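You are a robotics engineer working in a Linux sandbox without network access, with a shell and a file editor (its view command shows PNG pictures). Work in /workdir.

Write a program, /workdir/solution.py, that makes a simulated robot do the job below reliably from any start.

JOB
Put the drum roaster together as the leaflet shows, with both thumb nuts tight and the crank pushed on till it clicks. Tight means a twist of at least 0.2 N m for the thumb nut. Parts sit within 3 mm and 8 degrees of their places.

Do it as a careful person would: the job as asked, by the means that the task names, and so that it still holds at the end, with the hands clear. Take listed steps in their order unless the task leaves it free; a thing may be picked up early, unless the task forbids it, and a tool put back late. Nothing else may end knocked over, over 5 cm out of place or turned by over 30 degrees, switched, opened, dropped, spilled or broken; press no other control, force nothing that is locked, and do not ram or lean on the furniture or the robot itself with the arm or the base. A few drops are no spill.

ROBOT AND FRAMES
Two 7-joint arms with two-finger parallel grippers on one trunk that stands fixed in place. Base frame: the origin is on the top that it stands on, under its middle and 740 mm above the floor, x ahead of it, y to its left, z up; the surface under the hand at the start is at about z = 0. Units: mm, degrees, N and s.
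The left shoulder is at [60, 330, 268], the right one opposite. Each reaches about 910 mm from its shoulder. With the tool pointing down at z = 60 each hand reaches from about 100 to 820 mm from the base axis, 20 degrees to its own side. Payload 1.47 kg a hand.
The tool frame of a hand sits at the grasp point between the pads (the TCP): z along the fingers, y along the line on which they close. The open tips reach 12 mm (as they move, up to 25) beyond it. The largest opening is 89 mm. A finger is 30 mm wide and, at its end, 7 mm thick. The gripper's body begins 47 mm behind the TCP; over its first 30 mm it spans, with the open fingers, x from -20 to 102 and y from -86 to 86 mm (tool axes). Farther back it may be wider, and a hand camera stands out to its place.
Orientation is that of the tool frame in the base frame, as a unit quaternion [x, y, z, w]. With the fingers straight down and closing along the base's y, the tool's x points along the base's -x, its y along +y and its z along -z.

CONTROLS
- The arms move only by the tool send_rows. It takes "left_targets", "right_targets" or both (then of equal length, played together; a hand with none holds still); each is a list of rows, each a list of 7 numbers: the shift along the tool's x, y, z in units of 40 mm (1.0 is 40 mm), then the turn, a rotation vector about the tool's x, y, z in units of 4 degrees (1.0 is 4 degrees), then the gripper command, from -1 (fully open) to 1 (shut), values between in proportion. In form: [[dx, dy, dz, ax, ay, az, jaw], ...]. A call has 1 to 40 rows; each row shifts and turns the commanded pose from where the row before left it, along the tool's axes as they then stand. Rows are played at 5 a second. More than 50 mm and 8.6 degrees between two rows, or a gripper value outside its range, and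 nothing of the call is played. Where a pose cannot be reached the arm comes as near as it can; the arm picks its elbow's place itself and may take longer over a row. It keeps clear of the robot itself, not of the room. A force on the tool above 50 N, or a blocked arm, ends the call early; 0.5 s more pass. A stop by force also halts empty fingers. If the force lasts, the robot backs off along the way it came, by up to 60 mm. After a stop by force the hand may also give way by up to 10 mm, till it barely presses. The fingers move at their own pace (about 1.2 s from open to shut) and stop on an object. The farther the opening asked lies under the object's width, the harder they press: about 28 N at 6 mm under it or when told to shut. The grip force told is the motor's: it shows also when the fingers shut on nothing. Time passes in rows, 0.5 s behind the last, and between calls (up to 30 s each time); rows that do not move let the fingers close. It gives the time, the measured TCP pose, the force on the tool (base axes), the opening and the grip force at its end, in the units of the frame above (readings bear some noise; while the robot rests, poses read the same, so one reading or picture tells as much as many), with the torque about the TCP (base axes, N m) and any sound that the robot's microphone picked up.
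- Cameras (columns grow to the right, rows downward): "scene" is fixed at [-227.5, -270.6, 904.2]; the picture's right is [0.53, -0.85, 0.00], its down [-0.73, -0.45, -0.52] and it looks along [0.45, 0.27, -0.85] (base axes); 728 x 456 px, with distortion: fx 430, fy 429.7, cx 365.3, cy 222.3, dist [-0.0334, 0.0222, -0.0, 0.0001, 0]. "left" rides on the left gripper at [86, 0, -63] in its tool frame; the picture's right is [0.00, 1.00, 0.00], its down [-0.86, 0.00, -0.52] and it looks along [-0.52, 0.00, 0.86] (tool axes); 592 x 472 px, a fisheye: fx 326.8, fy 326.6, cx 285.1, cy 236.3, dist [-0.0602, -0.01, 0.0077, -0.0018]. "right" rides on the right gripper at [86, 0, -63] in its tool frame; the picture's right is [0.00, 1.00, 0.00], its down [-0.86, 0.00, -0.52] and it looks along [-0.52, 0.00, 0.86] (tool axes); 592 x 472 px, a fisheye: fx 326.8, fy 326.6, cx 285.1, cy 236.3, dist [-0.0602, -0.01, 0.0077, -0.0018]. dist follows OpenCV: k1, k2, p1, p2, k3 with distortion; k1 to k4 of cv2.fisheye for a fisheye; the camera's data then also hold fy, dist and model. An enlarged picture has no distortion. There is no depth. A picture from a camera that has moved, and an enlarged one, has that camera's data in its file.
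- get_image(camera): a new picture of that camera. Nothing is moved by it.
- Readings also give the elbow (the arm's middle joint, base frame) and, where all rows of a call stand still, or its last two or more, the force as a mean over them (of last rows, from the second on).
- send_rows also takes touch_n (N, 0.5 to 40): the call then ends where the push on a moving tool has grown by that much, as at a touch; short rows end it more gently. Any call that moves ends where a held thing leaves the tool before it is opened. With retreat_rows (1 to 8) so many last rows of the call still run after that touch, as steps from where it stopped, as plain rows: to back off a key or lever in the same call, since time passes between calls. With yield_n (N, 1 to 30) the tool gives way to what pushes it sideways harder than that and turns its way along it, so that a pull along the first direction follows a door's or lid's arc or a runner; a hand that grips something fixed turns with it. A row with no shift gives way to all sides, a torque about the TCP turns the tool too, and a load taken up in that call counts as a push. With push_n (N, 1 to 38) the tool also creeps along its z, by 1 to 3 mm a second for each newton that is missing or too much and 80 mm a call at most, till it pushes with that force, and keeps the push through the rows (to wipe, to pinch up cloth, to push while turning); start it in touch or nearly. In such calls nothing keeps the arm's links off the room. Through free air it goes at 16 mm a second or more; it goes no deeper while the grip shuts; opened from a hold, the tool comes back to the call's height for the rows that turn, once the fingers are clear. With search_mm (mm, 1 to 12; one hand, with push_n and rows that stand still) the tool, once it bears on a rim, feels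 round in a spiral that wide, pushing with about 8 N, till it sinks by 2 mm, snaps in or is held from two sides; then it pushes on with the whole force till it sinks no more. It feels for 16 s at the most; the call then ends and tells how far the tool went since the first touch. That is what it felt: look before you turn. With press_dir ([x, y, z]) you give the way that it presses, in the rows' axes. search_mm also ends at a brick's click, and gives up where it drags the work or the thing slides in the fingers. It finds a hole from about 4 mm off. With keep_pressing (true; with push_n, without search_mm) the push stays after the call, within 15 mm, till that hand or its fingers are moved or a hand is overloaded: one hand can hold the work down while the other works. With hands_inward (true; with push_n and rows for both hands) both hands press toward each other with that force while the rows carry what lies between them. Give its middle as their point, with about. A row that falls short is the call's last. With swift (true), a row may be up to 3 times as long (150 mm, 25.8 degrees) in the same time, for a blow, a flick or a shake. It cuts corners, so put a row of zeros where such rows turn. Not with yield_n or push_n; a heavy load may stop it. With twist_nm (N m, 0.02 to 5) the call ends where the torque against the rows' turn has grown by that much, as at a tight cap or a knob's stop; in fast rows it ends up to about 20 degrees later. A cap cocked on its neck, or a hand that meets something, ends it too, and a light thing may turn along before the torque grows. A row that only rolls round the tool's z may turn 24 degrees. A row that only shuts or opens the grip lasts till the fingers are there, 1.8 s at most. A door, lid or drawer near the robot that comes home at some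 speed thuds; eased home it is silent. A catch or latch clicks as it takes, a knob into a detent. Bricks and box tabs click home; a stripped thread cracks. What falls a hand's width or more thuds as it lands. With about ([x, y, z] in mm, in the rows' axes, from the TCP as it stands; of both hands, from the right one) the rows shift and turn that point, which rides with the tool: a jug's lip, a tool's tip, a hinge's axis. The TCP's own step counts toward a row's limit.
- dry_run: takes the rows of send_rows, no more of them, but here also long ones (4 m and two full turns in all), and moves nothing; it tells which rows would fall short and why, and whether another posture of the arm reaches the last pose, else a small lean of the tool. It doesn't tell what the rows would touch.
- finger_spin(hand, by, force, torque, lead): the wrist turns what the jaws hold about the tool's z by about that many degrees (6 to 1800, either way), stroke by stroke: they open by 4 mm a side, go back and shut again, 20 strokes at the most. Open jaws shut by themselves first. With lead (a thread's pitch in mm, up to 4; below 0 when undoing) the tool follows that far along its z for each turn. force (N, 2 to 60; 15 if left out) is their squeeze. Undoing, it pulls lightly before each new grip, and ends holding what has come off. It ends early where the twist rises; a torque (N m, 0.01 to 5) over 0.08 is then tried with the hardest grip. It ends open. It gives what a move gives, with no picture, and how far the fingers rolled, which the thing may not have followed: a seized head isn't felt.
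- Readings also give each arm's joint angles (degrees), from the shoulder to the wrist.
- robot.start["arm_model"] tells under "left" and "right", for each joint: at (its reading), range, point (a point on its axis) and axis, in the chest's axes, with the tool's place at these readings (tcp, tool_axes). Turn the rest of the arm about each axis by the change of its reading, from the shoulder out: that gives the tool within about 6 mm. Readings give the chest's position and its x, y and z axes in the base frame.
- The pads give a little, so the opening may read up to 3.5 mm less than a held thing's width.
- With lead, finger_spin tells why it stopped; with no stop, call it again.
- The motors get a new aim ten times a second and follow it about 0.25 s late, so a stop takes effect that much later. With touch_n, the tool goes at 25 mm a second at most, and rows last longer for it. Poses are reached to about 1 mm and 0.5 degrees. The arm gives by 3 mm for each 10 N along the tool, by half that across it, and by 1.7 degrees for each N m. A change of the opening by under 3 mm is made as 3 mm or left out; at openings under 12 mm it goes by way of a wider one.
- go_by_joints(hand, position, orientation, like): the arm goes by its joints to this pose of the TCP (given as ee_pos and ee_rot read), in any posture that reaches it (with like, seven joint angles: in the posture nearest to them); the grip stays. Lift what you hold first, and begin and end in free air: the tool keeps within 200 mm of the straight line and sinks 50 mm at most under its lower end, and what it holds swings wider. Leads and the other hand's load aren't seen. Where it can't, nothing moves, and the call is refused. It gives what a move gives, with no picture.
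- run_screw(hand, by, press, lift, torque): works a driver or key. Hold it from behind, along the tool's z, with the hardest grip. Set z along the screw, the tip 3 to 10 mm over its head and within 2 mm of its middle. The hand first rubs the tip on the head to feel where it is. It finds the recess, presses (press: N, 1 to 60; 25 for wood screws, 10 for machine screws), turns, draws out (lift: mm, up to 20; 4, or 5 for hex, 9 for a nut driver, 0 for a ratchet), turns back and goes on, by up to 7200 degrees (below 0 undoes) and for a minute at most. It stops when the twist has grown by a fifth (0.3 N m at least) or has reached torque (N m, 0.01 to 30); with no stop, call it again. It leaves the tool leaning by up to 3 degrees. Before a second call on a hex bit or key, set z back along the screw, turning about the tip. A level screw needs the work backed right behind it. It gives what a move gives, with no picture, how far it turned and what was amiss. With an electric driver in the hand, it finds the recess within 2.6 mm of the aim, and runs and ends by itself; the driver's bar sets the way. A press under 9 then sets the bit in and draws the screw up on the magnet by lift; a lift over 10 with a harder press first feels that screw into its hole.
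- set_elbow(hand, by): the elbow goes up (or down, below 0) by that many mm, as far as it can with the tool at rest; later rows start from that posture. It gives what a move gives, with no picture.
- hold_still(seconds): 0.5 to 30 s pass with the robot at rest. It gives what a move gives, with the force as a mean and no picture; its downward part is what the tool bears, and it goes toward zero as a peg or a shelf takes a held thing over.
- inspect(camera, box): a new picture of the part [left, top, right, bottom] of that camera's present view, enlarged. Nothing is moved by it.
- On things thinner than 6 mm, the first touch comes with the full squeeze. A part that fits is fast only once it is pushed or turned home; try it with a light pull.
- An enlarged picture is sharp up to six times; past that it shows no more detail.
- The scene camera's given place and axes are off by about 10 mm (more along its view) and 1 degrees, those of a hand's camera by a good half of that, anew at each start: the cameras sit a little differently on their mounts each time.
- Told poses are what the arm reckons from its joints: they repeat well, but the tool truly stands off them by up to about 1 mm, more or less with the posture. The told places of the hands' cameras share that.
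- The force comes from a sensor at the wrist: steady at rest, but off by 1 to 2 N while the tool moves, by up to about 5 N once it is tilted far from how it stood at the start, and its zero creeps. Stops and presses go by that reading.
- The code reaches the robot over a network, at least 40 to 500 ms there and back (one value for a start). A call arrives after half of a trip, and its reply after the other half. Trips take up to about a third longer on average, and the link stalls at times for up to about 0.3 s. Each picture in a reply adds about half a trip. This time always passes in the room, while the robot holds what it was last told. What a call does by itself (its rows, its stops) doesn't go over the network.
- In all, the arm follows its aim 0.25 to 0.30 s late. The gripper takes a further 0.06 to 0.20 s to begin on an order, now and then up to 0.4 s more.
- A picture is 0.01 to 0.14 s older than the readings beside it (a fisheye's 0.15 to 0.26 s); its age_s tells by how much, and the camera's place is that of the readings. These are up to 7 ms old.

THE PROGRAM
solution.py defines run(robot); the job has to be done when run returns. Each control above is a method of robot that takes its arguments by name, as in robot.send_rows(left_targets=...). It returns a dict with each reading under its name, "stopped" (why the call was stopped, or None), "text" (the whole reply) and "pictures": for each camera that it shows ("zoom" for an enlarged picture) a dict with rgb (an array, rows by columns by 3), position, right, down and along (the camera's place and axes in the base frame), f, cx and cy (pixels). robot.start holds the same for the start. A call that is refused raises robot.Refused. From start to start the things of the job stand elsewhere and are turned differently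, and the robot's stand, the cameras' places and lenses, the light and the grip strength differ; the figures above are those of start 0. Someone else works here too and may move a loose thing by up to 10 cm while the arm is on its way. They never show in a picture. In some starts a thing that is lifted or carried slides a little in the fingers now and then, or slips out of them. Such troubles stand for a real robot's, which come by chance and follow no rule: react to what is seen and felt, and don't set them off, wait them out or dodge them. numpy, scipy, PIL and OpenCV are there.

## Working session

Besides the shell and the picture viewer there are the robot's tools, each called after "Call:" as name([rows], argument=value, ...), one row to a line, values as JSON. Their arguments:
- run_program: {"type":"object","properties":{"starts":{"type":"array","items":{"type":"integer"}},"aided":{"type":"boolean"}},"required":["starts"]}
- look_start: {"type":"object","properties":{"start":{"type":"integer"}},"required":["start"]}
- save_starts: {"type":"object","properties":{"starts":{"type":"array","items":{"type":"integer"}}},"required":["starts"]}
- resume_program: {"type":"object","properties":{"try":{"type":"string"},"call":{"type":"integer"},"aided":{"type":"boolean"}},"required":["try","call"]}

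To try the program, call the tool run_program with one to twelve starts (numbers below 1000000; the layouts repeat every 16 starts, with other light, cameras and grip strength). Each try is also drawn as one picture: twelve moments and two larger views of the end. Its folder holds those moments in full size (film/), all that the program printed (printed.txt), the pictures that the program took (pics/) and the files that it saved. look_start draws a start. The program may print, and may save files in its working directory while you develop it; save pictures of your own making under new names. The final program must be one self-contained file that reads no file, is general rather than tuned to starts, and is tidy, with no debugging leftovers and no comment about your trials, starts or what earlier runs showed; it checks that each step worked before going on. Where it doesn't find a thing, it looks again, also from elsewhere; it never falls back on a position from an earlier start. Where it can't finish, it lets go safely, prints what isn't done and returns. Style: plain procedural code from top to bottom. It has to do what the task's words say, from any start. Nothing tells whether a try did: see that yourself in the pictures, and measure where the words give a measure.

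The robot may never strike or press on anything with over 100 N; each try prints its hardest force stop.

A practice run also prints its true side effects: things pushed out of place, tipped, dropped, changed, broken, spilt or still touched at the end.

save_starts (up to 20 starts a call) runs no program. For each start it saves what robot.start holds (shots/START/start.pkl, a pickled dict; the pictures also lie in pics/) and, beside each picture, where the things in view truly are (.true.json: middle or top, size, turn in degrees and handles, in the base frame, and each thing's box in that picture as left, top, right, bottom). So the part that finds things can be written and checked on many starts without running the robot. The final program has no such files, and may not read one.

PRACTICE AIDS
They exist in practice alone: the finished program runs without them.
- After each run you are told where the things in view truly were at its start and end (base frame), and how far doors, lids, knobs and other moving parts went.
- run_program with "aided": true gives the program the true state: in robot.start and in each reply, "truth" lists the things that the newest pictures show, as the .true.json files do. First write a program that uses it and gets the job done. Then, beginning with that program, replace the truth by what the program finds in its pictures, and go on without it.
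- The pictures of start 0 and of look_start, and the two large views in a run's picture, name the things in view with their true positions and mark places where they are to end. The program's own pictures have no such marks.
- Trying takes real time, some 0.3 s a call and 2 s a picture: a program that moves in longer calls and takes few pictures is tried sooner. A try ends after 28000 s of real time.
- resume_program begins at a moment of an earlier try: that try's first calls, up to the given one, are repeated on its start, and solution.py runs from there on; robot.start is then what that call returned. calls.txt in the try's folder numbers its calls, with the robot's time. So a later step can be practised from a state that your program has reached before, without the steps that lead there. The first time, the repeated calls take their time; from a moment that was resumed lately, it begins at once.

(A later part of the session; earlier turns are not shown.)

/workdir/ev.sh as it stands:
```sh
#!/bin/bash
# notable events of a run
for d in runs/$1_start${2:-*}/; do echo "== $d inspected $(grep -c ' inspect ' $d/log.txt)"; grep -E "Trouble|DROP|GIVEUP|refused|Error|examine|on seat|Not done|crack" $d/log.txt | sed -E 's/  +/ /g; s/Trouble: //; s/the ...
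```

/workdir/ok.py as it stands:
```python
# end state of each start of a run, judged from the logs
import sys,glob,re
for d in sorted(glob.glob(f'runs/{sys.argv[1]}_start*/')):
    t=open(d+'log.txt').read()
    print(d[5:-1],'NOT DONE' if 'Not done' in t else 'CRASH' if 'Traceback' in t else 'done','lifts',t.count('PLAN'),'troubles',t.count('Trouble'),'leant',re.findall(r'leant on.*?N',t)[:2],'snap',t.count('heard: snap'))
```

Call:
run_program(starts=[48,49,50,51,52], aided=true)

```text
start 48: the program ran to its end; ended at 1075 s after 447 calls; force stops 0; side effects: none; picture: runs/030_start48/film.png
truly, at the start (base frame, mm): chaff pan middle [160.0, 42.0, 9.0], turned 153.0 degrees; spirit burner middle [248.0, 265.0, 21.0], turned 89.0 degrees; flame ring middle [62.0, -173.0, 9.0], turned 135.0 degrees; wind screen middle [265.0, 147.0, 48.0], turned 87.0 degrees; roasting drum middle [322.0, -201.0, 52.0], turned -96.0 degrees; bearing cap middle [476.0, 43.0, 7.0], turned 68.0 degrees; bearing cap middle [214.0, 364.0, 7.0], turned 22.0 degrees; thumb nut middle [461.0, 375.0, 7.0], turned -46.0 degrees; thumb nut middle [113.0, 129.0, 7.0], turned 17.0 degrees; roaster crank middle [352.0, -153.0, 11.0], turned 27.0 degrees; drum rest middle [313.0, -200.0, 6.0], turned -96.0 degrees; leaflet middle [620.0, -22.0, 133.0], turned -96.0 degrees
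truly, at the end (base frame, mm): chaff pan middle [350.0, -3.0, 15.0], turned -96.0 degrees; spirit burner middle [349.0, -3.0, 30.0], turned -27.0 degrees; flame ring middle [349.0, -3.0, 51.0], turned -81.0 degrees; wind screen middle [393.0, -7.0, 54.0], turned -96.0 degrees; roasting drum middle [348.0, -10.0, 125.0], turned -6.0 degrees; bearing cap middle [358.0, 82.0, 132.0], turned 84.0 degrees; bearing cap middle [340.0, -88.0, 132.0], turned -96.0 degrees; thumb nut middle [376.0, 80.0, 146.0], turned 64.0 degrees; thumb nut middle [358.0, -89.0, 146.0], turned 77.0 degrees; roaster crank middle [335.0, -132.0, 98.0], turned 172.0 degrees; grounds drawer middle [341.0, 581.0, 22.0], turned -96.0 degrees; burr spindle middle [486.0, 576.0, 67.0], turned -96.0 degrees; wooden crank grip middle [306.0, 489.0, 19.0], turned -96.0 degrees; drilled block middle [486.0, 576.0, 10.0], turned -96.0 degrees; mill crank middle [427.0, 476.0, 15.0], turned -6.0 degrees

start 49: the program ran to its end; ended at 1667 s after 792 calls; force stops 0; side effects: none; picture: runs/030_start49/film.png
truly, at the start (base frame, mm): chaff pan middle [154.0, -6.0, 9.0], turned 79.0 degrees; spirit burner middle [171.0, -163.0, 21.0], turned 89.0 degrees; flame ring middle [134.0, -537.0, 9.0], turned -177.0 degrees; wind screen middle [401.0, 61.0, 48.0], turned -9.0 degrees; roasting drum middle [373.0, -415.0, 52.0], turned -77.0 degrees; bearing cap middle [284.0, 131.0, 7.0], turned -20.0 degrees; bearing cap middle [383.0, -12.0, 7.0], turned -24.0 degrees; thumb nut middle [259.0, -69.0, 7.0], turned -164.0 degrees; thumb nut middle [230.0, -131.0, 7.0], turned -20.0 degrees; roaster crank middle [194.0, -413.0, 11.0], turned -58.0 degrees; drum rest middle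 [365.0, -417.0, 6.0], turned -77.0 degrees; leaflet middle [571.0, -121.0, 133.0], turned -94.0 degrees
truly, at the end (base frame, mm): chaff pan middle [351.0, -169.0, 15.0], turned -95.0 degrees; spirit burner middle [351.0, -169.0, 30.0], turned -81.0 degrees; flame ring middle [352.0, -169.0, 51.0], turned -38.0 degrees; wind screen middle [394.0, -173.0, 54.0], turned -95.0 degrees; roasting drum middle [350.0, -177.0, 125.0], turned -5.0 degrees; bearing cap middle [359.0, -84.0, 132.0], turned -95.0 degrees; bearing cap middle [344.0, -254.0, 132.0], turned -96.0 degrees; thumb nut middle [376.0, -86.0, 146.0], turned 109.0 degrees; thumb nut middle [361.0, -255.0, 146.0], turned -11.0 degrees; roaster crank middle [338.0, -299.0, 98.0], turned 175.0 degrees; ring burr middle [338.0, 716.0, 13.0], turned -95.0 degrees; mill hopper middle [476.0, 744.0, 28.0], turned -95.0 degrees; grounds drawer middle [333.0, 415.0, 22.0], turned -95.0 degrees; burr spindle middle [477.0, 412.0, 67.0], turned -95.0 degrees; drum rest middle [365.0, -417.0, 6.0], turned -77.0 degrees

start 50: the program ran to its end; ended at 1231 s after 540 calls; force stops 0; side effects: none; picture: runs/030_start50/film.png
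truly, at the start (base frame, mm): chaff pan middle [147.0, -150.0, 9.0], turned -49.0 degrees; spirit burner middle [424.0, 247.0, 21.0], turned -113.0 degrees; flame ring middle [348.0, -425.0, 9.0], turned 88.0 degrees; wind screen middle [206.0, 26.0, 48.0], turned -120.0 degrees; roasting drum middle [389.0, -312.0, 52.0], turned -75.0 degrees; bearing cap middle [307.0, 31.0, 7.0], turned 139.0 degrees; bearing cap middle [426.0, 70.0, 7.0], turned -144.0 degrees; thumb nut middle [287.0, 117.0, 7.0], turned 141.0 degrees; thumb nut middle [158.0, 150.0, 7.0], turned 167.0 degrees; roaster crank middle [185.0, -381.0, 11.0], turned 74.0 degrees; drum rest middle [380.0, -315.0, 6.0], turned -75.0 degrees; leaflet middle [581.0, -2.0, 133.0], turned -86.0 degrees
truly, at the end (base frame, mm): chaff pan middle [359.0, -101.0, 15.0], turned -86.0 degrees; spirit burner middle [359.0, -101.0, 30.0], turned -178.0 degrees; flame ring middle [359.0, -101.0, 51.0], turned 42.0 degrees; wind screen middle [402.0, -97.0, 54.0], turned -85.0 degrees; roasting drum middle [359.0, -108.0, 125.0], turned 4.0 degrees; bearing cap middle [365.0, -185.0, 132.0], turned -85.0 degrees; bearing cap middle [352.0, -15.0, 132.0], turned -85.0 degrees; thumb nut middle [370.0, -15.0, 146.0], turned -135.0 degrees; thumb nut middle [383.0, -184.0, 146.0], turned 44.0 degrees; roaster crank middle [368.0, -230.0, 98.0], turned -176.0 degrees; burr spindle middle [389.0, 493.0, 67.0], turned -86.0 degrees; leaflet middle [575.0, 668.0, 133.0], turned -86.0 degrees; drilled block middle [389.0, 493.0, 10.0], turned -86.0 degrees; grounds drawer middle [246.0, 472.0, 22.0], turned -86.0 degrees; mill hopper middle [334.0, 820.0, 28.0], turned -86.0 degrees; ring burr middle [202.0,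 770.0, 13.0], turned -86.0 degrees

start 51: the program ran to its end; ended at 1285 s after 481 calls; force stops 0; side effects: none; picture: runs/030_start51/film.png
truly, at the start (base frame, mm): chaff pan middle [164.0, -11.0, 9.0], turned 75.0 degrees; spirit burner middle [301.0, 232.0, 21.0], turned -113.0 degrees; flame ring middle [427.0, -126.0, 9.0], turned -92.0 degrees; wind screen middle [434.0, 189.0, 48.0], turned -46.0 degrees; roasting drum middle [300.0, -244.0, 52.0], turned -95.0 degrees; bearing cap middle [450.0, -11.0, 7.0], turned -24.0 degrees; bearing cap middle [194.0, 166.0, 7.0], turned -29.0 degrees; thumb nut middle [138.0, -233.0, 7.0], turned 85.0 degrees; thumb nut middle [241.0, -14.0, 7.0], turned 108.0 degrees; roaster crank middle [162.0, -400.0, 11.0], turned 51.0 degrees; drum rest middle [292.0, -243.0, 6.0], turned -95.0 degrees; leaflet middle [591.0, -87.0, 133.0], turned -96.0 degrees
truly, at the end (base frame, mm): chaff pan middle [327.0, -59.0, 15.0], turned 86.0 degrees; spirit burner middle [327.0, -59.0, 30.0], turned 93.0 degrees; flame ring middle [327.0, -58.0, 51.0], turned -87.0 degrees; wind screen middle [370.0, -63.0, 54.0], turned -94.0 degrees; roasting drum middle [326.0, -67.0, 125.0], turned 176.0 degrees; bearing cap middle [321.0, -144.0, 132.0], turned 86.0 degrees; bearing cap middle [333.0, 26.0, 132.0], turned 86.0 degrees; thumb nut middle [351.0, 24.0, 146.0], turned 143.0 degrees; thumb nut middle [338.0, -145.0, 146.0], turned 58.0 degrees; roaster crank middle [317.0, -188.0, 98.0], turned 175.0 degrees; burr spindle middle [446.0, 524.0, 67.0], turned -94.0 degrees; grounds drawer middle [301.0, 524.0, 22.0], turned -94.0 degrees; drilled block middle [446.0, 524.0, 10.0], turned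 -94.0 degrees; wooden crank grip middle [268.0, 432.0, 19.0], turned -94.0 degrees; mill crank middle [390.0, 423.0, 15.0], turned -4.0 degrees; ring burr middle [303.0, 825.0, 13.0], turned -94.0 degrees

start 52: the program ran to its end; ended at 1182 s after 500 calls; force stops 0; side effects: none; picture: runs/030_start52/film.png
truly, at the start (base frame, mm): chaff pan middle [157.0, 159.0, 9.0], turned -65.0 degrees; spirit burner middle [232.0, -60.0, 21.0], turned -119.0 degrees; flame ring middle [101.0, -227.0, 9.0], turned -16.0 degrees; wind screen middle [419.0, 192.0, 48.0], turned 56.0 degrees; roasting drum middle [305.0, -311.0, 52.0], turned -97.0 degrees; bearing cap middle [141.0, -20.0, 7.0], turned -36.0 degrees; bearing cap middle [322.0, 35.0, 7.0], turned 162.0 degrees; thumb nut middle [186.0, -214.0, 7.0], turned -136.0 degrees; thumb nut middle [163.0, -98.0, 7.0], turned -21.0 degrees; roaster crank middle [11.0, -191.0, 11.0], turned 106.0 degrees; leaflet middle [573.0, -134.0, 133.0], turned -100.0 degrees; drum rest middle [297.0, -310.0, 6.0], turned -97.0 degrees
truly, at the end (base frame, mm): chaff pan middle [315.0, -121.0, 15.0], turned 83.0 degrees; spirit burner middle [315.0, -121.0, 30.0], turned 65.0 degrees; flame ring middle [315.0, -122.0, 51.0], turned -94.0 degrees; wind screen middle [358.0, -127.0, 54.0], turned -97.0 degrees; roasting drum middle [313.0, -129.0, 125.0], turned -7.0 degrees; bearing cap middle [304.0, -206.0, 132.0], turned -97.0 degrees; bearing cap middle [325.0, -36.0, 132.0], turned -98.0 degrees; thumb nut middle [322.0, -208.0, 146.0], turned -127.0 degrees; thumb nut middle [343.0, -39.0, 146.0], turned -175.0 degrees; roaster crank middle [298.0, -250.0, 98.0], turned -3.0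 degrees; grounds drawer middle [316.0, 463.0, 22.0], turned -97.0 degrees; burr spindle middle [460.0, 456.0, 67.0], turned -97.0 degrees; ring burr middle [332.0, 763.0, 13.0], turned -97.0 degrees; drilled block middle [460.0, 456.0, 10.0], turned -97.0 degrees; mill hopper middle [470.0, 787.0, 28.0], turned -97.0 degrees; wooden crank grip middle [279.0, 372.0, 19.0], turned -97.0 degrees
```

```bash
cd /workdir && ./ev.sh 030; python ok.py 030
```

```text
== runs/030_start48/ inspected 10
== runs/030_start49/ inspected 10
[101 165] SLIP did not get through
[119 197] examine burner [ 184. -137. 20.] [0. 0. 1.] 0 124
[177 289] SLIP was stopped
[197 322] examine ring [ 17. -709. 17.] [1. 0. 0.] 0 95
[224 383] examine ring [ 68. -679. 18.] [1. 0. 0.] 2 -14
[245 423] examine ring [ 13. -710. 17.] [1. 0. 0.] 0 119
[268 480] examine ring [ 64. -680. 17.] [1. 0. 0.] 3 12
[289 519] examine ring [ 22. -709. 17.] [1. 0. 0.] 0 64
[314 575] examine ring [ 74. -680. 17.] [1. 0. 0.] 1 -11
[337 617] examine ring [ 31. -708. 17.] [1. 0. 0.] 0 61
[351 645] SLIP did not get through
[373 680] examine ring [ 40. -706. 17.] [1. 0. 0.] 0 65
[408 741] examine ring [ 112. -667. 18.] [1. 0. 0.] 0 93
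[442 794] examine ring [ 111. -659. 17.] [1. 0. 0.] 0 109
[476 846] examine ring [ 110. -662. 17.] [1. 0. 0.] 0 109
[487 864] ! go_by_joints refused it found no way there
[512 904] examine ring [ 110. -661. 9.] [0. 0. 1.] 0 54
== runs/030_start50/ inspected 10
[102 173] SLIP did not get through
[120 208] examine burner [403. 247. 20.] [0. 0. 1.] 0 222
[262 432] the drum does not go onto its seat.
[378 633] the cap is not where it was.
[407 692] examine cap [207. 109. 7.] [0. 0. 1.] 0 71
== runs/030_start51/ inspected 10
[72 137] the pan is not where it was.
[95 190] examine pan [194. 59. 9.] [0. 0. 1.] 0 375
== runs/030_start52/ inspected 10
[441 1085] no free way for the right hand.
030_start48 done lifts 14 troubles 0 leant [] snap 1
030_start49 done lifts 23 troubles 3 leant ['leant on something, up to 20 N', 'leant on something, up to 19 N'] snap 1
030_start50 done lifts 16 troubles 3 leant [] snap 1
030_start51 done lifts 15 troubles 1 leant [] snap 1
030_start52 done lifts 16 troubles 1 leant [] snap 1
```

```bash
cd /workdir && ls && wc -l src/* && python ok.py 030 && grep -n "leant" -r runs/030_start49/*.txt | cut -c1-400
```

```text
build.sh
cases.pkl
data.py
dev_wrap.py
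dr.py
ed.py
ev.sh
ex.py
fitter.py
geo.py
h.py
lay.py
lg.sh
lib0.py
m1.py
m2.py
m3.py
m4.py
mkcases.py
ok.py
pics
runs
sheet.py
shots
show.py
solution.py
src
src_v1
src_v2
start0
t1.py
t10.py
t11.py
t12.py
t13.py
t14.py
t2.py
t3.py
t4.py
t5.py
t6.py
t7.py
t8.py
t9.py
v
x1.py
x2.py
x_drag.py
x_drop.py
x_slip.py
x_topple.py
  314 src/a_base.py
  181 src/b_vision.py
  232 src/c_detect.py
  352 src/d_arms.py
  177 src/e_survey.py
  411 src/f_handling.py
  273 src/g_job.py
 1940 total
030_start48 done lifts 14 troubles 0 leant [] snap 1
030_start49 done lifts 23 troubles 3 leant ['leant on something, up to 20 N', 'leant on something, up to 19 N'] snap 1
030_start50 done lifts 16 troubles 3 leant [] snap 1
030_start51 done lifts 15 troubles 1 leant [] snap 1
030_start52 done lifts 16 troubles 1 leant [] snap 1
runs/030_start49/log.txt:126:[106 173]    . send l 3  [176.0, -153.6, 174.0] F [5.7, 12.7, -13.2] T [0.2, -0.18, -0.05] w 84.7   the right upper arm leant on something, up to 20 N
runs/030_start49/log.txt:127:[107 177]    . go_b l 0  [215.2, -122.5, 258.1] F [0.7, 0.3, -1.1] T [-0.15, 0.18, -0.08] w 88.7 [  59   -4   -2  123   40   62 -100] [  57   -4    0  123   40   61 -100] the right upper arm leant on something, up to 19 N
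```

```bash
cd /workdir && cat src/a_base.py src/d_arms.py
```

```text
"""Assemble the drum roaster.

The hand cameras are calibrated on the roaster's stand and the bench is surveyed. Then each part is
located closely, picked up, measured in the hand, lined up with its seat, lowered by touch and checked.
Lengths are in mm, angles in degrees, and poses are 4 x 4 matrices in the base frame.
"""
import functools
import itertools

import cv2
import numpy as np
from scipy.ndimage import distance_transform_edt, map_coordinates
from scipy.optimize import least_squares
from scipy.spatial.distance import cdist
from scipy.spatial.transform import Rotation

HANDS = ("right", "left")
AXES = np.eye(3)
state = {}


class Trouble(Exception):
    """A step did not work out."""


def attempt(action, *arguments):
    """Carry out an action and tell whether it worked."""
    try:
        action(*arguments)
    except (Trouble, state["robot"].Refused) as trouble:
        print(f"Trouble: {trouble}.")
        return False
    return True


# ---------------------------------------------------------------- poses

def frame(at=(0, 0, 0), rx=0.0, ry=0.0, rz=0.0):
    """A pose at a point, turned about x, then y, then z."""
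    pose = np.eye(4)
    pose[:3, 3] = at
    for axis, angle in zip(AXES, (rx, ry, rz)):
        if angle:
            pose[:3, :3] = cv2.Rodrigues(axis * np.radians(angle))[0] @ pose[:3, :3]
    return pose


def twist(vector):
    """A pose from a shift and a rotation vector."""
    pose = frame(vector[:3])
    pose[:3, :3] = cv2.Rodrigues(np.radians(np.asarray(vector[3:], float)))[0]
    return pose


def untwist(pose):
    return np.r_[pose[:3, 3], Rotation.from_matrix(pose[:3, :3]).as_rotvec(degrees=True)]


def inverse(pose):
    return np.linalg.inv(pose)


def transform(pose, points):
    return np.asarray(points, float) @ pose[:3, :3].T + pose[:3, 3]


def shifted(pose, by):
    return frame(by) @ pose


def raised(pose, by):
    return shifted(pose, (0, 0, by))


def heading(pose):
    return np.degrees(np.arctan2(pose[1, 0], pose[0, 0]))


def gap(a, b):
    """Distance and angle between two poses."""
    difference = untwist(inverse(a) @ b)
    return np.linalg.norm(difference[:3]), np.linalg.norm(difference[3:])


def angle_between(a, b):
    return np.degrees(np.arccos(np.clip(a @ b, -1, 1)))


def span(limit, step):
    count = int(limit / step + 1e-6)
    return np.arange(-count, count + 1) * float(step)


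# ---------------------------------------------------------------- shapes
# A shape holds points on its sharp edges with their directions, points on the axes of its round
# faces (for their outlines) and convex solids, each given by its bounding planes.

def shape(*pieces):
    return {key: np.concatenate([np.zeros((0, width))] + [piece[key] for piece in pieces if key in piece])
            for key, width in (("edges", 6), ("rounds", 9))} | {
        "solids": [solid for piece in pieces for solid in piece.get("solids", [])]}


def line(a, b, spacing):
    a, b = np.array(a, float), np.array(b, float)
    length = np.linalg.norm(b - a)
    count = max(1, int(length / spacing))
    share = (np.arange(count)[:, None] + 0.5) / count
    return {"edges": np.c_[a + share * (b - a), np.tile((b - a) / length, (count, 1))]}


def rectangle(x0, x1, y0, y1, z, spacing):
    corners = [(x0, y0, z), (x1, y0, z), (x1, y1, z), (x0, y1, z)]
    return shape(*[line(corners[i - 1], corners[i], spacing) for i in range(4)])


def circle(centre, radius, spacing, axis=2):
    u, v = AXES[(axis + 1) % 3], AXES[(axis + 2) % 3]
    a = np.linspace(0, 2 * np.pi, max(8, int(2 * np.pi * radius / spacing)), endpoint=False)[:, None]
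    return {"edges": np.c_[centre + radius * (np.cos(a) * u + np.sin(a) * v), np.cos(a) * v - np.sin(a) * u]}


def block(x0, x1, y0, y1, z0, z1):
    low, high = np.minimum([x0, y0, z0], [x1, y1, z1]), np.maximum([x0, y0, z0], [x1, y1, z1])
    return {"solids": [np.r_[np.c_[AXES, -high], np.c_[-AXES, low]]]}


def box(x0, x1, y0, y1, z0, z1, spacing):
    uprights = [line((x, y, z0), (x, y, z1), spacing) for x in (x0, x1) for y in (y0, y1)]
    return shape(rectangle(x0, x1, y0, y1, z0, spacing), rectangle(x0, x1, y0, y1, z1, spacing),
                 block(x0, x1, y0, y1, z0, z1), *uprights)


def turned(origin, profile, spacing, axis=2, smooth=()):
    """A body of revolution from (height, radius) pairs; the pairs listed in smooth show no edge."""
    origin, along = np.array(origin, float), AXES[axis]
    a = np.arange(20)[:, None] * np.pi / 10
    around = np.cos(a) * AXES[(axis + 1) % 3] + np.sin(a) * AXES[(axis + 2) % 3]
    pieces = [circle(origin + t * along, r, spacing, axis) for i, (t, r) in enumerate(profile) if i not in smooth]
    for (t0, r0), (t1, r1) in zip(profile, profile[1:]):
        if t1 == t0:
            continue
        slope, count = (r1 - r0) / (t1 - t0), int((t1 - t0) / spacing)
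        normals = around - slope * along
        sides = np.c_[normals, -normals @ (origin + t0 * along) - 0.988 * r0] / np.hypot(1, slope)
        ends = [np.r_[along, -origin[axis] - t1], np.r_[-along, origin[axis] + t0]]
        rounds = [np.r_[origin + (t0 + s * (t1 - t0)) * along, along, r0 + s * (r1 - r0), slope, side]
                  for s in (np.arange(count) + 0.5) / max(count, 1) for side in (-1, 1) if abs(slope) < 0.5]
        pieces.append({"solids": [np.r_[sides, ends]], "rounds": np.reshape(rounds, (-1, 9))})
    return shape(*pieces)


def solids_at(form, pose):
    back = inverse(pose)
    return [solid @ back for solid in form["solids"]]


def solids_of(thing):
    return solids_at(SHAPES[thing["kind"]], thing["pose"])


def points_of(thing):
    return transform(thing["pose"], SHAPES[thing["kind"]]["edges"][:, :3])


def middle_of(thing):
    points = points_of(thing)
    return (points.min(0) + points.max(0)) / 2


def upward(thing):
    """The axis of a thing that points up."""
    up = thing["pose"][2, :3]
    return np.where(np.arange(3) == abs(up).argmax(), np.sign(up), 0)


def per_solid(solids, points):
    """The distance (a safe lower bound) of each point from each solid."""
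    planes = np.concatenate(solids)
    starts = np.cumsum([0] + [len(solid) for solid in solids[:-1]])
    return np.maximum.reduceat(planes[:, :3] @ points.T + planes[:, 3:], starts)


def distances(solids, points):
    return per_solid(solids, points).min(0) if solids else np.full(len(points), 1e3)


def hidden(solids, points, eye):
    """Which points the solids hide from the eye."""
    covered = np.zeros(len(points), bool)
    for planes in solids:
        a = points @ planes[:, :3].T + planes[:, 3] + 0.15
        b = planes[:, :3] @ eye + planes[:, 3] + 0.15
        t = a / np.where(a == b, 1e-9, a - b)
        enter = np.where((a > 0) & (b <= 0), t, 0).max(1)
        leave = np.where((a <= 0) & (b > 0), t, 1).min(1)
        covered |= (enter < leave) & ~((a > 0) & (b > 0)).any(1)
    return covered


# ---------------------------------------------------------------- the roaster
# The stand's x runs along the drum toward the crank, its y toward the back, its z up from its plate.

PLATE, POST_TOP, STUD_TOP, POST_X, PIN_Y, DRUM_REST = 6.0, 118.5, 146.6, 85.0, 18.0, 52.0


def rail(x0, x1, y0, y1, top):
    return shape(box(x0, x1, y0, y1, 0, top - 1.5, 7), rectangle(x0 + 1.5, x1 - 1.5, y0 + 1.5, y1 - 1.5, top, 7))


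def stand_shape():
    pieces = [rectangle(-108.5, 108.5, -58.5, 70.3, 0, 7), block(-108.5, 108.5, -58.5, 70.3, -PLATE, 0),
              rectangle(-35, 35, -56, -39.9, 0.2, 3), rail(-30, 30, 30, 36, 6.7), rail(-30, 30, -36, -30, 6.7)]
    for side in (-1, 1):
        x = side * POST_X
        pieces += [circle((side * 100.9, y, 0.6), 2.65, 1.5) for y in (-50, 61.9)]
        pieces += [rail(side * 39 - 11, side * 39 + 11, y, y + 7, 15.7) for y in (46, 57)]
        pieces += [rail(side * 59 - 3, side * 59 + 3, -20, 20, 6.7),
                   box(x - 6.8, x + 6.8, -27.8, 27.8, 0, 114, 7),
                   box(x - 6.8, x + 6.8, -27.8, -5.5, 114, POST_TOP, 2.5),
                   box(x - 6.8, x + 6.8, 5.5, 27.8, 114, POST_TOP, 2.5),
                   turned((x, -PIN_Y, 0), [(POST_TOP, 3), (126.1, 3), (128.6, 1.8)], 1.2, smooth=[1]),
                   turned((x, PIN_Y, 0), [(POST_TOP, 3), (133, 3), (145.1, 3), (STUD_TOP, 2)], 1.2, smooth=[2])]
    return shape(*pieces)


def cap_shape():
    half = [(26.75, 13.85), (26.75, 0.15), (5.6, 0.15), (5.6, 5.5)]
    corners = half + [(-y, z) for y, z in half[::-1]]
    pieces = [line((-7.8, *corner), (7.8, *corner), 2) for corner in corners]
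    pieces += [line((x, *corners[i - 1]), (x, *corners[i]), 2) for x in (-7.8, 7.8) for i in range(8)]
    pieces += [circle((0, y, z), 3.8, 1.2) for y in (-PIN_Y, PIN_Y) for z in (0, 14)]
    return shape(*pieces, block(-7.8, 7.8, -26.75, 26.75, 5.5, 13.85),
                 *[block(-7.8, 7.8, side * 5.6, side * 26.75, 0.15, 13.85) for side in (-1, 1)])


SPLINE = turned((0, 0, 0), [(101.2, 4), (114.5, 4), (117, 2.8)], 1.5, axis=0, smooth=[0, 1])
HUB = shape(turned((0, 0, 0), [(0, 11), (18, 11), (21, 10)], 2, axis=0, smooth=[1]), circle((0, 0, 0), 4, 2, axis=0))
SHAPES = {
    "stand": stand_shape(),
    "pan": shape(box(-54.7, 54.7, -28.7, 28.7, 0, 17.6, 2.5) | block(-54.7, 54.7, -28.7, 28.7, 0, 3),
                 *[block(s * 52.4, s * 54.7, -28.7, 28.7, 0, 17.6) for s in (-1, 1)],
                 *[block(-52.4, 52.4, s * 26.6, s * 28.7, 0, 17.6) for s in (-1, 1)],
                 rectangle(-52.6, 52.6, -26.6, 26.6, 17.6, 2.5), circle((0, 0, 9), 22.9, 2), circle((0, 0, 9), 25.5, 2)),
    "burner": shape(turned((0, 0, 0), [(0, 21), (29.2, 21), (32.2, 18), (32.2, 12), (39.5, 12), (40.8, 10.85)], 2.5),
                    circle((0, 0, 41), 7.9, 2.5)),
    "ring": shape(turned((0, 0, 0), [(0, 17.4), (18, 17.4)], 2), circle((0, 0, 18), 14.45, 2), circle((0, 0, 0), 12.55, 2)),
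    "screen": shape(rectangle(-61.6, 61.6, 10.4, 13, 94.7, 2), box(-61.6, 61.6, 10.4, 13, 0, 94.7, 9),
                    *[rectangle(s * 59.3, s * 61.6, -12.6, 10.4, 94.7, 2) for s in (-1, 1)],
                    *[box(s * 59.3, s * 61.6, -12.6, 10.4, 0, 94.7, 9) for s in (-1, 1)]),
    "drum": shape(turned((0, 0, 0), [(-50, 43), (-48, 45), (48, 45), (50, 43)], 5, axis=0),
                  *[circle((x, 0, 0), 45, 5, axis=0) for x in (-40, 40)],
                  turned((0, 0, 0), [(-99.4, 5), (-76.5, 5), (-76.5, 11), (-50, 11)], 2, axis=0),
                  turned((0, 0, 0), [(50, 11), (76.5, 11), (76.5, 5), (101.2, 5)], 2, axis=0), SPLINE),
    "spline": SPLINE,
    "cap": cap_shape(),
    "nut": shape(turned((0, 0, 0), [(0, 7), (4, 7), (4, 12), (14, 12)], 1.5, smooth=[1]),
                 circle((0, 0, 14), 3.35, 1), circle((0, 0, 0), 4.1, 1)),
    "hub": HUB,
    "crank": shape(HUB, box(1.45, 6.05, 9, 61.55, -5.9, 5.9, 2.5),
                   turned((0, 54, 0), [(7, 7), (14, 10), (45, 11), (56, 9), (59, 5)], 2.5, axis=0, smooth=[1, 2, 4])),
    "drum rest": box(-40, 40, -32, 32, 0, 12, 10),
    "leaflet": shape({"solids": [np.r_[block(-220, 220, 0, 203, -9, 276)["solids"][0], [[0, -0.892, 0.452, -8]]]]}),
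}


# ---------------------------------------------------------------- the hand

def tip_depth(opening):
    """How far the fingertips reach beyond the TCP."""
    return np.interp(opening, [0, 16, 30, 45, 60, 70, 89], [24.8, 25.3, 24.9, 23.5, 21.2, 18.9, 12.3])


def finger_boxes(opening):
    tip, inner = tip_depth(opening), opening / 2
    return [(x0, x1, side * y0, side * y1, z0, z1) for side in (-1, 1) for x0, x1, y0, y1, z0, z1 in (
        (-15.3, 15.3, inner, inner + 7, tip - 42, tip),
        (-8.5, 8.5, inner + 7, inner + 13, tip - 42, tip - 10),
        (-14, 14, inner + 2, inner + 19, -47, tip - 39),
        (-9, 9, inner + 19, inner + 35, -65, tip - 47),
        (-9, 9, inner + 35, 53 + 0.39 * opening, -68 - 0.2 * opening, tip - 57))]


BODY_BOXES = [(-21, 29, -52, 52, -80, -45), (-38, 38, -52, 52, -185, -80), (-56, -38, -20, 20, -116, -79),
              (38, 78, -7, 7, -125, -82), (75, 110, -16, 16, -95, -47)]


TRUNK = shape(turned((0, 0, 0), [(0, 48), (45, 48), (45, 38), (90, 38), (90, 22), (650, 22), (650, 40), (900, 40)], 50),
              block(-125, 80, -27, 27, 85, 112),
              *[turned((60, y, 0), [(0, 65), (12, 65)], 50) for y in (-330, 330)],
              *[block(-60, 20, y - 35, y + 35, 0, 60) for y in (-330, 330)])


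@functools.cache
def hand_shape(opening):
    """The hand's solids, and points all over its surface, in the tool frame."""
    boxes, skin = finger_boxes(opening) + BODY_BOXES, []
    for x0, x1, y0, y1, z0, z1 in boxes:
        spacing = 10 if z1 > -40 else 20
        ticks = [np.linspace(a, b, 2 + int(abs(b - a) / spacing)) for a, b in ((x0, x1), (y0, y1), (z0, z1))]
        grid = np.stack(np.meshgrid(*ticks, indexing="ij"), -1)
        outer = np.ones(grid.shape[:3], bool)
        outer[1:-1, 1:-1, 1:-1] = False
        skin.append(grid[outer])
    return shape(*[block(*limits) for limits in boxes]) | {"skin": np.concatenate(skin)}


def finger_solids(tool, opening):
    """The fingers, a little enlarged, as things that block the view."""
    boxes = [block(x0 - 1.5, x1 + 1.5, min(y0, y1) - 1.5, max(y0, y1) + 1.5, z0, z1 + 1.5)
             for x0, x1, y0, y1, z0, z1 in finger_boxes(opening)]
    return solids_at(shape(*boxes, block(*BODY_BOXES[0])), tool)


# ---------------------------------------------------------------- the arms

def note(reply):
    state["reading"] = reply
    state["sounds"] = state.get("sounds", "") + str(reply.get("heard", ""))
    return reply


def reading(hand, name):
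    return np.array(state["reading"][f"{hand}_{name}"], float)


def tool_pose(hand):
    pose = frame(reading(hand, "ee_pos"))
    pose[:3, :3] = Rotation.from_quat(reading(hand, "ee_rot")).as_matrix()
    return pose


def opening_of(hand):
    return float(reading(hand, "grip_width"))


def joints_of(hand):
    return reading(hand, "joint angles")


def other(hand):
    return HANDS[hand == HANDS[0]]


def side_of(hand):
    return 1 if hand == "left" else -1


def bearing_of(hand, point):
    return np.degrees(np.arctan2(*(point - state["arms"][hand]["shoulder"])[1::-1]))


def downward(at=(0, 0, 0), yaw=0.0, lean=0.0):
    """A tool pose with the fingers down. Its camera is toward the robot at yaw 0, and a lean raises it."""
    return frame(at, ry=180 + lean, rz=yaw)


def arm_model(start, hand):
    model = {key: np.array(value, float) for key, value in start["arm_model"][hand].items()}
    model["tool"] = frame(model["tcp"])
    model["tool"][:3, :3] = Rotation.from_matrix(model["tool_axes"].T).as_matrix()
    model["chest"] = frame(start["chest position"])
    model["shoulder"] = transform(model["chest"], model["point"][1])
    return model


def arm_frames(hand, joints):
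    """The tool pose, a point on each joint's axis, and the axes, at the given joint angles."""
    model = state["arms"][hand]
    turn, shift, points, axes = AXES, model["chest"][:3, 3], [], []
    for point, axis, angle in zip(model["point"], model["axis"], np.radians(joints - model["at"])):
        points.append(turn @ point + shift)
        axes.append(turn @ axis)
        turn = turn @ cv2.Rodrigues(axis * angle)[0]
        shift = points[-1] - turn @ point
    pose = frame(shift)
    pose[:3, :3] = turn
    return pose @ model["tool"], np.array(points), np.array(axes)


def solve(hand, pose, joints, movable=(1, 1, 1, 1, 1, 1, 1)):
    """Joint angles near the given ones that put the tool at a pose; None if there are none within range."""
    for _ in range(30):
        tool, points, axes = arm_frames(hand, joints)
        error = np.r_[pose[:3, 3] - tool[:3, 3], 200 * cv2.Rodrigues(pose[:3, :3] @ tool[:3, :3].T)[0].ravel()]
        if np.linalg.norm(error) < 0.3:
            joints = np.r_[joints[:6], (joints[6] + 180) % 360 - 180]
            low, high = state["arms"][hand]["range"].T
            margin, bent = np.array([8, 5, 8, 4, 8, 5, 12]), joints[3] > 35 and joints[5] > 15
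            return joints if bent and (joints > low + margin).all() and (joints < high - margin).all() else None
        jacobian = np.c_[np.cross(axes, tool[:3, 3] - points), 200 * axes].T * movable
        step = np.degrees(jacobian.T @ np.linalg.solve(jacobian @ jacobian.T + 100 * np.eye(6), error))
        joints = joints + step * min(1, 25 / max(abs(step).max(), 1e-9))
    return None


def posture(hand, pose):
    """The elbow-up joint angles for a tool pose."""
    wrist = transform(pose, (0, 0, -200)) - state["arms"][hand]["shoulder"]
    bearing, yaw = np.degrees(np.arctan2([wrist[1], -pose[0, 1]], [wrist[0], pose[1, 1]]))
    sign = -side_of(hand)
    seed = np.array([sign * bearing, -10, 0, 120, 0, 60, (sign * (bearing - yaw)) % 360 - 180])
    return solve(hand, pose, seed, (1, 1, 0, 1, 1, 1, 1))


def arm_balls(hand, joints):
    """Balls (x, y, z, radius) that cover the base with the upper arm, the forearm, and the wrist."""
    tool, points, axes = arm_frames(hand, joints)
    shoulder, elbow, wrist = points[1], points[3], points[5]
    forearm = wrist + axes[4] * ((elbow - wrist) @ axes[4])

    def chain(a, b, radius):
        count = 2 + int(np.linalg.norm(b - a) / 35)
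        return np.c_[np.linspace(a, b, count), np.full(count, radius)]

    def wide(centre, axis, radius):
        return chain(centre - 45 * axis, centre + 45 * axis, radius)

    return (np.r_[chain(shoulder * (1, 1, 0), shoulder, 52), chain(shoulder, points[2], 55), wide(shoulder, axes[1], 55),
                  wide(0.7 * shoulder + 0.3 * points[2], axes[1], 55)],
            np.r_[wide(elbow, axes[3], 58), wide(0.7 * forearm + 0.3 * wrist, axes[3], 45), chain(forearm, wrist, 50)],
            np.r_[wide(wrist, axes[5], 45), chain(*transform(tool, [(0, 0, -170), (0, 0, -280)]), 45)])


# ---------------------------------------------------------------- keeping clear

ROOM = (-100, 900, -1000, 1000)


def ball_gap(a, b):
    return (cdist(a[:, :3], b[:, :3]) - a[:, 3:] - b[:, 3]).min()


def clutter_gaps(points):
    """The distances of points from where unknown things may be."""
    return map_coordinates(state["clutter"], (points - (ROOM[0], ROOM[2], 0)).T / 10, float, 1, "nearest") - 8


def parking(hand):
    """The posture in which an arm waits: as far to its own side as the walls leave room."""
    for bearing in side_of(hand) * np.array([45, 30, 15, 0, -15]):
        pose = frame(state["arms"][hand]["shoulder"], rz=bearing) @ downward((380, 0, 130), 180)
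        joints = posture(hand, pose)
        balls = np.concatenate(arm_balls(hand, joints)[1:])
        if (distances(state["walls"], balls[:, :3]) - balls[:, 3]).min() > 90:
            break
    return joints


def surroundings(hand, without=None, parked=False):
    """What a hand has to keep clear of: solids, points on their edges, and the other arm, as it is or parked."""
    things, idle = [thing for thing in state["things"] if thing is not without], other(hand)
    joints = parking(idle) if parked else joints_of(idle)
    fixed = state["walls"] + TRUNK["solids"] + solids_at(hand_shape(89), arm_frames(idle, joints)[0])
    balls = np.concatenate(arm_balls(idle, joints))
    balls[:, 3] += np.where(balls[:, 2] < 200, 16, 37)
    return {"solids": [solid - (0, 0, 0, 8) for solid in fixed] + [s for thing in things for s in solids_of(thing)],
            "points": np.concatenate([np.zeros((0, 3))] + [points_of(thing) for thing in things]),
            "balls": balls}


def hand_clearance(tool, opening, scene, load=None):
    """The least distance of the hand, and of the (kind, grip) that it holds, from what is around."""
    form = hand_shape(round(opening))
    points, solids = transform(tool, form["skin"]), solids_at(form, tool)
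    least = points[form["skin"][:, 2] < -30, 2].min() if points[:, 2].min() > 0.5 else -1
    if load:
        carried = transform(tool @ load[1], SHAPES[load[0]]["edges"][:, :3])
        points, solids = np.r_[points, carried], solids + solids_at(SHAPES[load[0]], tool @ load[1])
        least = min(least, carried[:, 2].min(), (cdist(points[::4], scene["balls"][:, :3]) - scene["balls"][:, 3]).min() + 6)
    centre = transform(tool, (0, 0, -40))
    reach = np.linalg.norm(points - centre, axis=1).max() + 30
    near = [s for s, d in zip(scene["solids"], per_solid(scene["solids"], centre[None])[:, 0]) if d < reach]
    corners = scene["points"][np.linalg.norm(scene["points"] - centre, axis=1) < reach]
    return min(least, distances(near, points).min(), distances(solids, corners).min(initial=1e3), clutter_gaps(points).min())


def arm_clearance(hand, joints, opening, scene):
    """The least distance of the arm from its surroundings, and of the hand from both arms."""
    upper, fore, wrist = arm_balls(hand, joints)
    balls = np.r_[upper[upper[:, 2] > 200], fore, wrist]
    skin = transform(arm_frames(hand, joints)[0], hand_shape(round(opening))["skin"][::3])
    skin = np.c_[skin, np.zeros(len(skin))]
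    return min((np.minimum(distances(scene["solids"], balls[:, :3]), clutter_gaps(balls[:, :3])) - balls[:, 3]).min(),
               ball_gap(np.r_[balls, skin], scene["balls"]), ball_gap(np.r_[wrist, skin], upper) - 8)


def clearance(hand, joints, opening, scene, load=None):
    return min(hand_clearance(arm_frames(hand, joints)[0], opening, scene, load),
               arm_clearance(hand, joints, opening, scene))


def line_clearance(hand, poses, opening, scene, load=None):
    """The clearance along poses that the hand passes from the elbow-up posture at the first; -99 if out of reach."""
    joints, least = posture(hand, poses[0]), 1e3
    for pose in poses:
        joints = None if joints is None else solve(hand, pose, joints)
        if joints is None or least < -2:
            return -99.0
        least = min(least, clearance(hand, joints, opening, scene, load))
    return least


# ---------------------------------------------------------------- moving

def send(hand, rows, **options):
    for first in range(0, len(rows), 40):
        reply = note(state["robot"].send_rows(**{f"{hand}_targets": rows[first:first + 40]}, **options))
        if reply["stopped"]:
            break
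    return reply["stopped"]


def still_rows(hand, count):
    return [[0.0] * 6 + [state["jaw"][hand]]] * count


def rows_to(hand, goal, step):
    start = tool_pose(hand)
    turn, shift = untwist(inverse(start) @ goal)[3:], goal[:3, 3] - start[:3, 3]
    count = int(np.ceil(max(1, np.linalg.norm(shift) / step, np.linalg.norm(turn) / min(7, step / 2))))
    axes = [(start @ twist(np.r_[0, 0, 0, turn * i / count]))[:3, :3] for i in range(count)]
    return [np.r_[shift @ a / 40 / count, turn / 4 / count, state["jaw"][hand]].tolist() for a in axes]


def glide(hand, goal, step=25):
    """Move in a straight line through free air."""
    stopped = send(hand, rows_to(hand, goal, step) + still_rows(hand, 2))
    if stopped or gap(tool_pose(hand), goal)[0] > 8:
        raise Trouble(f"the {hand} hand did not get through: {stopped or 'out of reach'}")


def settle(hand, goal, step=15):
    """Move to a pose, unless the hand is there, and correct what is left of the error."""
    for _ in range(3):
        error = untwist(inverse(tool_pose(hand)) @ goal)
        if abs(error[:3]).max() < 0.65 and abs(error[3:]).max() < 0.4:
            break
        glide(hand, tool_pose(hand) @ twist(error * (1 if abs(error).max() > 1.5 else 0.6)), step)


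def feel(hand, goal, force, step=4):
    """Move in a straight line until the hand touches something. Tells whether it did."""
    stopped = send(hand, rows_to(hand, goal, step) + still_rows(hand, 1), touch_n=force)
    if stopped and "left the tool" in stopped:
        raise Trouble(f"a part has slipped out of the {hand} hand")
    return bool(stopped)


def set_opening(hand, width):
    state["jaw"][hand] = float(np.clip(1 - width / 44.5, -1, 1))
    send(hand, still_rows(hand, 3))


def go_to(hand, pose, joints):
    reply = note(state["robot"].go_by_joints(hand=hand, position=pose[:3, 3].tolist(), like=joints.tolist(),
                                             orientation=Rotation.from_matrix(pose[:3, :3]).as_quat().tolist()))
    if reply["stopped"]:
        raise Trouble(f"the {hand} hand was stopped: {reply['stopped']}")


def relax(hand):
    """Make the arm aim at the pose that it is in, so that it presses on nothing."""
    attempt(go_to, hand, tool_pose(hand), joints_of(hand))


def joint_path(start, end):
    return np.linspace(start, end, 2 + int(abs((end - start) * (2, 2, 1, 2, 1, 1, 0.6)).max() / 6))


def overhead(hand, pose):
    """A pose above the given one and well away from the arm's own base."""
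    outward = (pose[:3, 3] - state["arms"][hand]["shoulder"]) * (1, 1, 0)
    radius = np.linalg.norm(outward)
    return shifted(pose, outward * (np.clip(radius, 260, 600) / radius - 1) + (0, 0, max(0, 270 - pose[2, 3])))


def detour(hand, here, there, free):
    """Free postures that join two others, found by growing a tree of moves from each; None if the trees don't meet."""
    random, trees = np.random.default_rng(0), ([[here]], [[there]])

    def grow(tree, aim):
        branch = min(tree, key=lambda stops: len(joint_path(stops[-1], aim)))
        path = joint_path(branch[-1], aim)[1:]
        passed = list(itertools.takewhile(free, path))
        tree.append(branch + passed[-1:])
        return len(passed) == len(path)

    for tree, opposite in [trees, trees[::-1]] * 60:
        joints = tree[random.integers(len(tree))][-1]
        pose = arm_frames(hand, joints)[0] @ twist(random.normal(0, (0, 0, 0, 8, 8, 30)))
        aim = solve(hand, shifted(pose, random.normal((0, 0, 40), 70)), joints)
        if aim is not None and grow(tree, aim) and grow(opposite, aim):
            stops = trees[0][-1] + trees[1][-1][-2::-1]
            for i in range(len(stops) - 2, 0, -1):
                if all(map(free, joint_path(stops[i - 1], stops[i + 1])[1:])):
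                    del stops[i]
            return stops
    return None


def route(hand, goal, load=None, without=None):
    """Postures by which the hand gets to a pose with room to spare; None if there are none."""
    scene, opening, here = surroundings(hand, without), opening_of(hand), joints_of(hand)
    there = posture(hand, goal)
    if there is None:
        return None
    ends = (tool_pose(hand), here), (goal, there)
    rise, fall = (solve(hand, overhead(hand, pose), q) for pose, q in ends)
    middle = posture(hand, downward((330, side_of(hand) * 230, 340), 180))
    at_ends = min(clearance(hand, q, opening, scene, load) - 2 for q in (here, there))

    def free(joints):
        away = min(sum(gap(arm_frames(hand, joints)[0], pose)) for pose, _ in ends)
        return clearance(hand, joints, opening, scene, load) > min(15, at_ends + away / 15)

    best, most_room = None, min(8, at_ends)
    for stops in ([], [rise], [fall], [rise, fall], [rise, middle, fall], [middle, fall], [rise, middle], [middle]):
        if any(q is None for q in stops):
            continue
        stops, room = [here] + stops + [there], 1e3
        for q in np.concatenate([joint_path(a, b)[1:] for a, b in zip(stops, stops[1:])]):
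            room = min(room, clearance(hand, q, opening, scene, load))
            if room <= most_room:
                break
        else:
            best, most_room = stops, room + 1
            if room >= min(25, at_ends):
                break
    best = best or detour(hand, here, there, free)
    return best and [q for a, b in zip(best, best[1:]) for q in np.linspace(a, b, 2 + int(abs(b - a)[0] / 75))[1:]]


def travel(hand, goal, load=None, without=None):
    """Go to a pose by the joints. Where that is refused for a hand that leans low, go the same way in straight steps."""
    stops = route(hand, goal, load, without)
    if stops is None:
        raise Trouble(f"no free way for the {hand} hand")
    for joints in stops:
        pose = goal if joints is stops[-1] else arm_frames(hand, joints)[0]
        try:
            if max(gap(tool_pose(hand), pose)) > 1.5:
                go_to(hand, pose, joints)
        except state["robot"].Refused:
            if max(pose[2, 2], tool_pose(hand)[2, 2]) < -0.9:
                raise
            for step in [arm_frames(hand, q)[0] for q in joint_path(joints_of(hand), joints)[3:-1:3]] + [pose]:
                glide(hand, step)
    send(hand, still_rows(hand, 2))


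def park(hand):
    pose = arm_frames(hand, parking(hand))[0]
    if gap(tool_pose(hand), pose)[0] > 20:
        travel(hand, pose)


def look_at(hand, point, distance, yaws, leans):
    """Point a hand's camera at a place from the first free direction of those given. Tells whether it could."""
    scene, lens = surroundings(hand), state["lens"][hand]
    focus = transform(inverse(lens["tool"]) @ lens["told"], (0, 0, distance))
    for yaw, lean in itertools.product(yaws, leans):
        pose = downward(point, yaw, lean) @ frame(-focus)
        if line_clearance(hand, [pose], opening_of(hand), scene) > 25 and attempt(travel, hand, pose):
            return True
    return False
```

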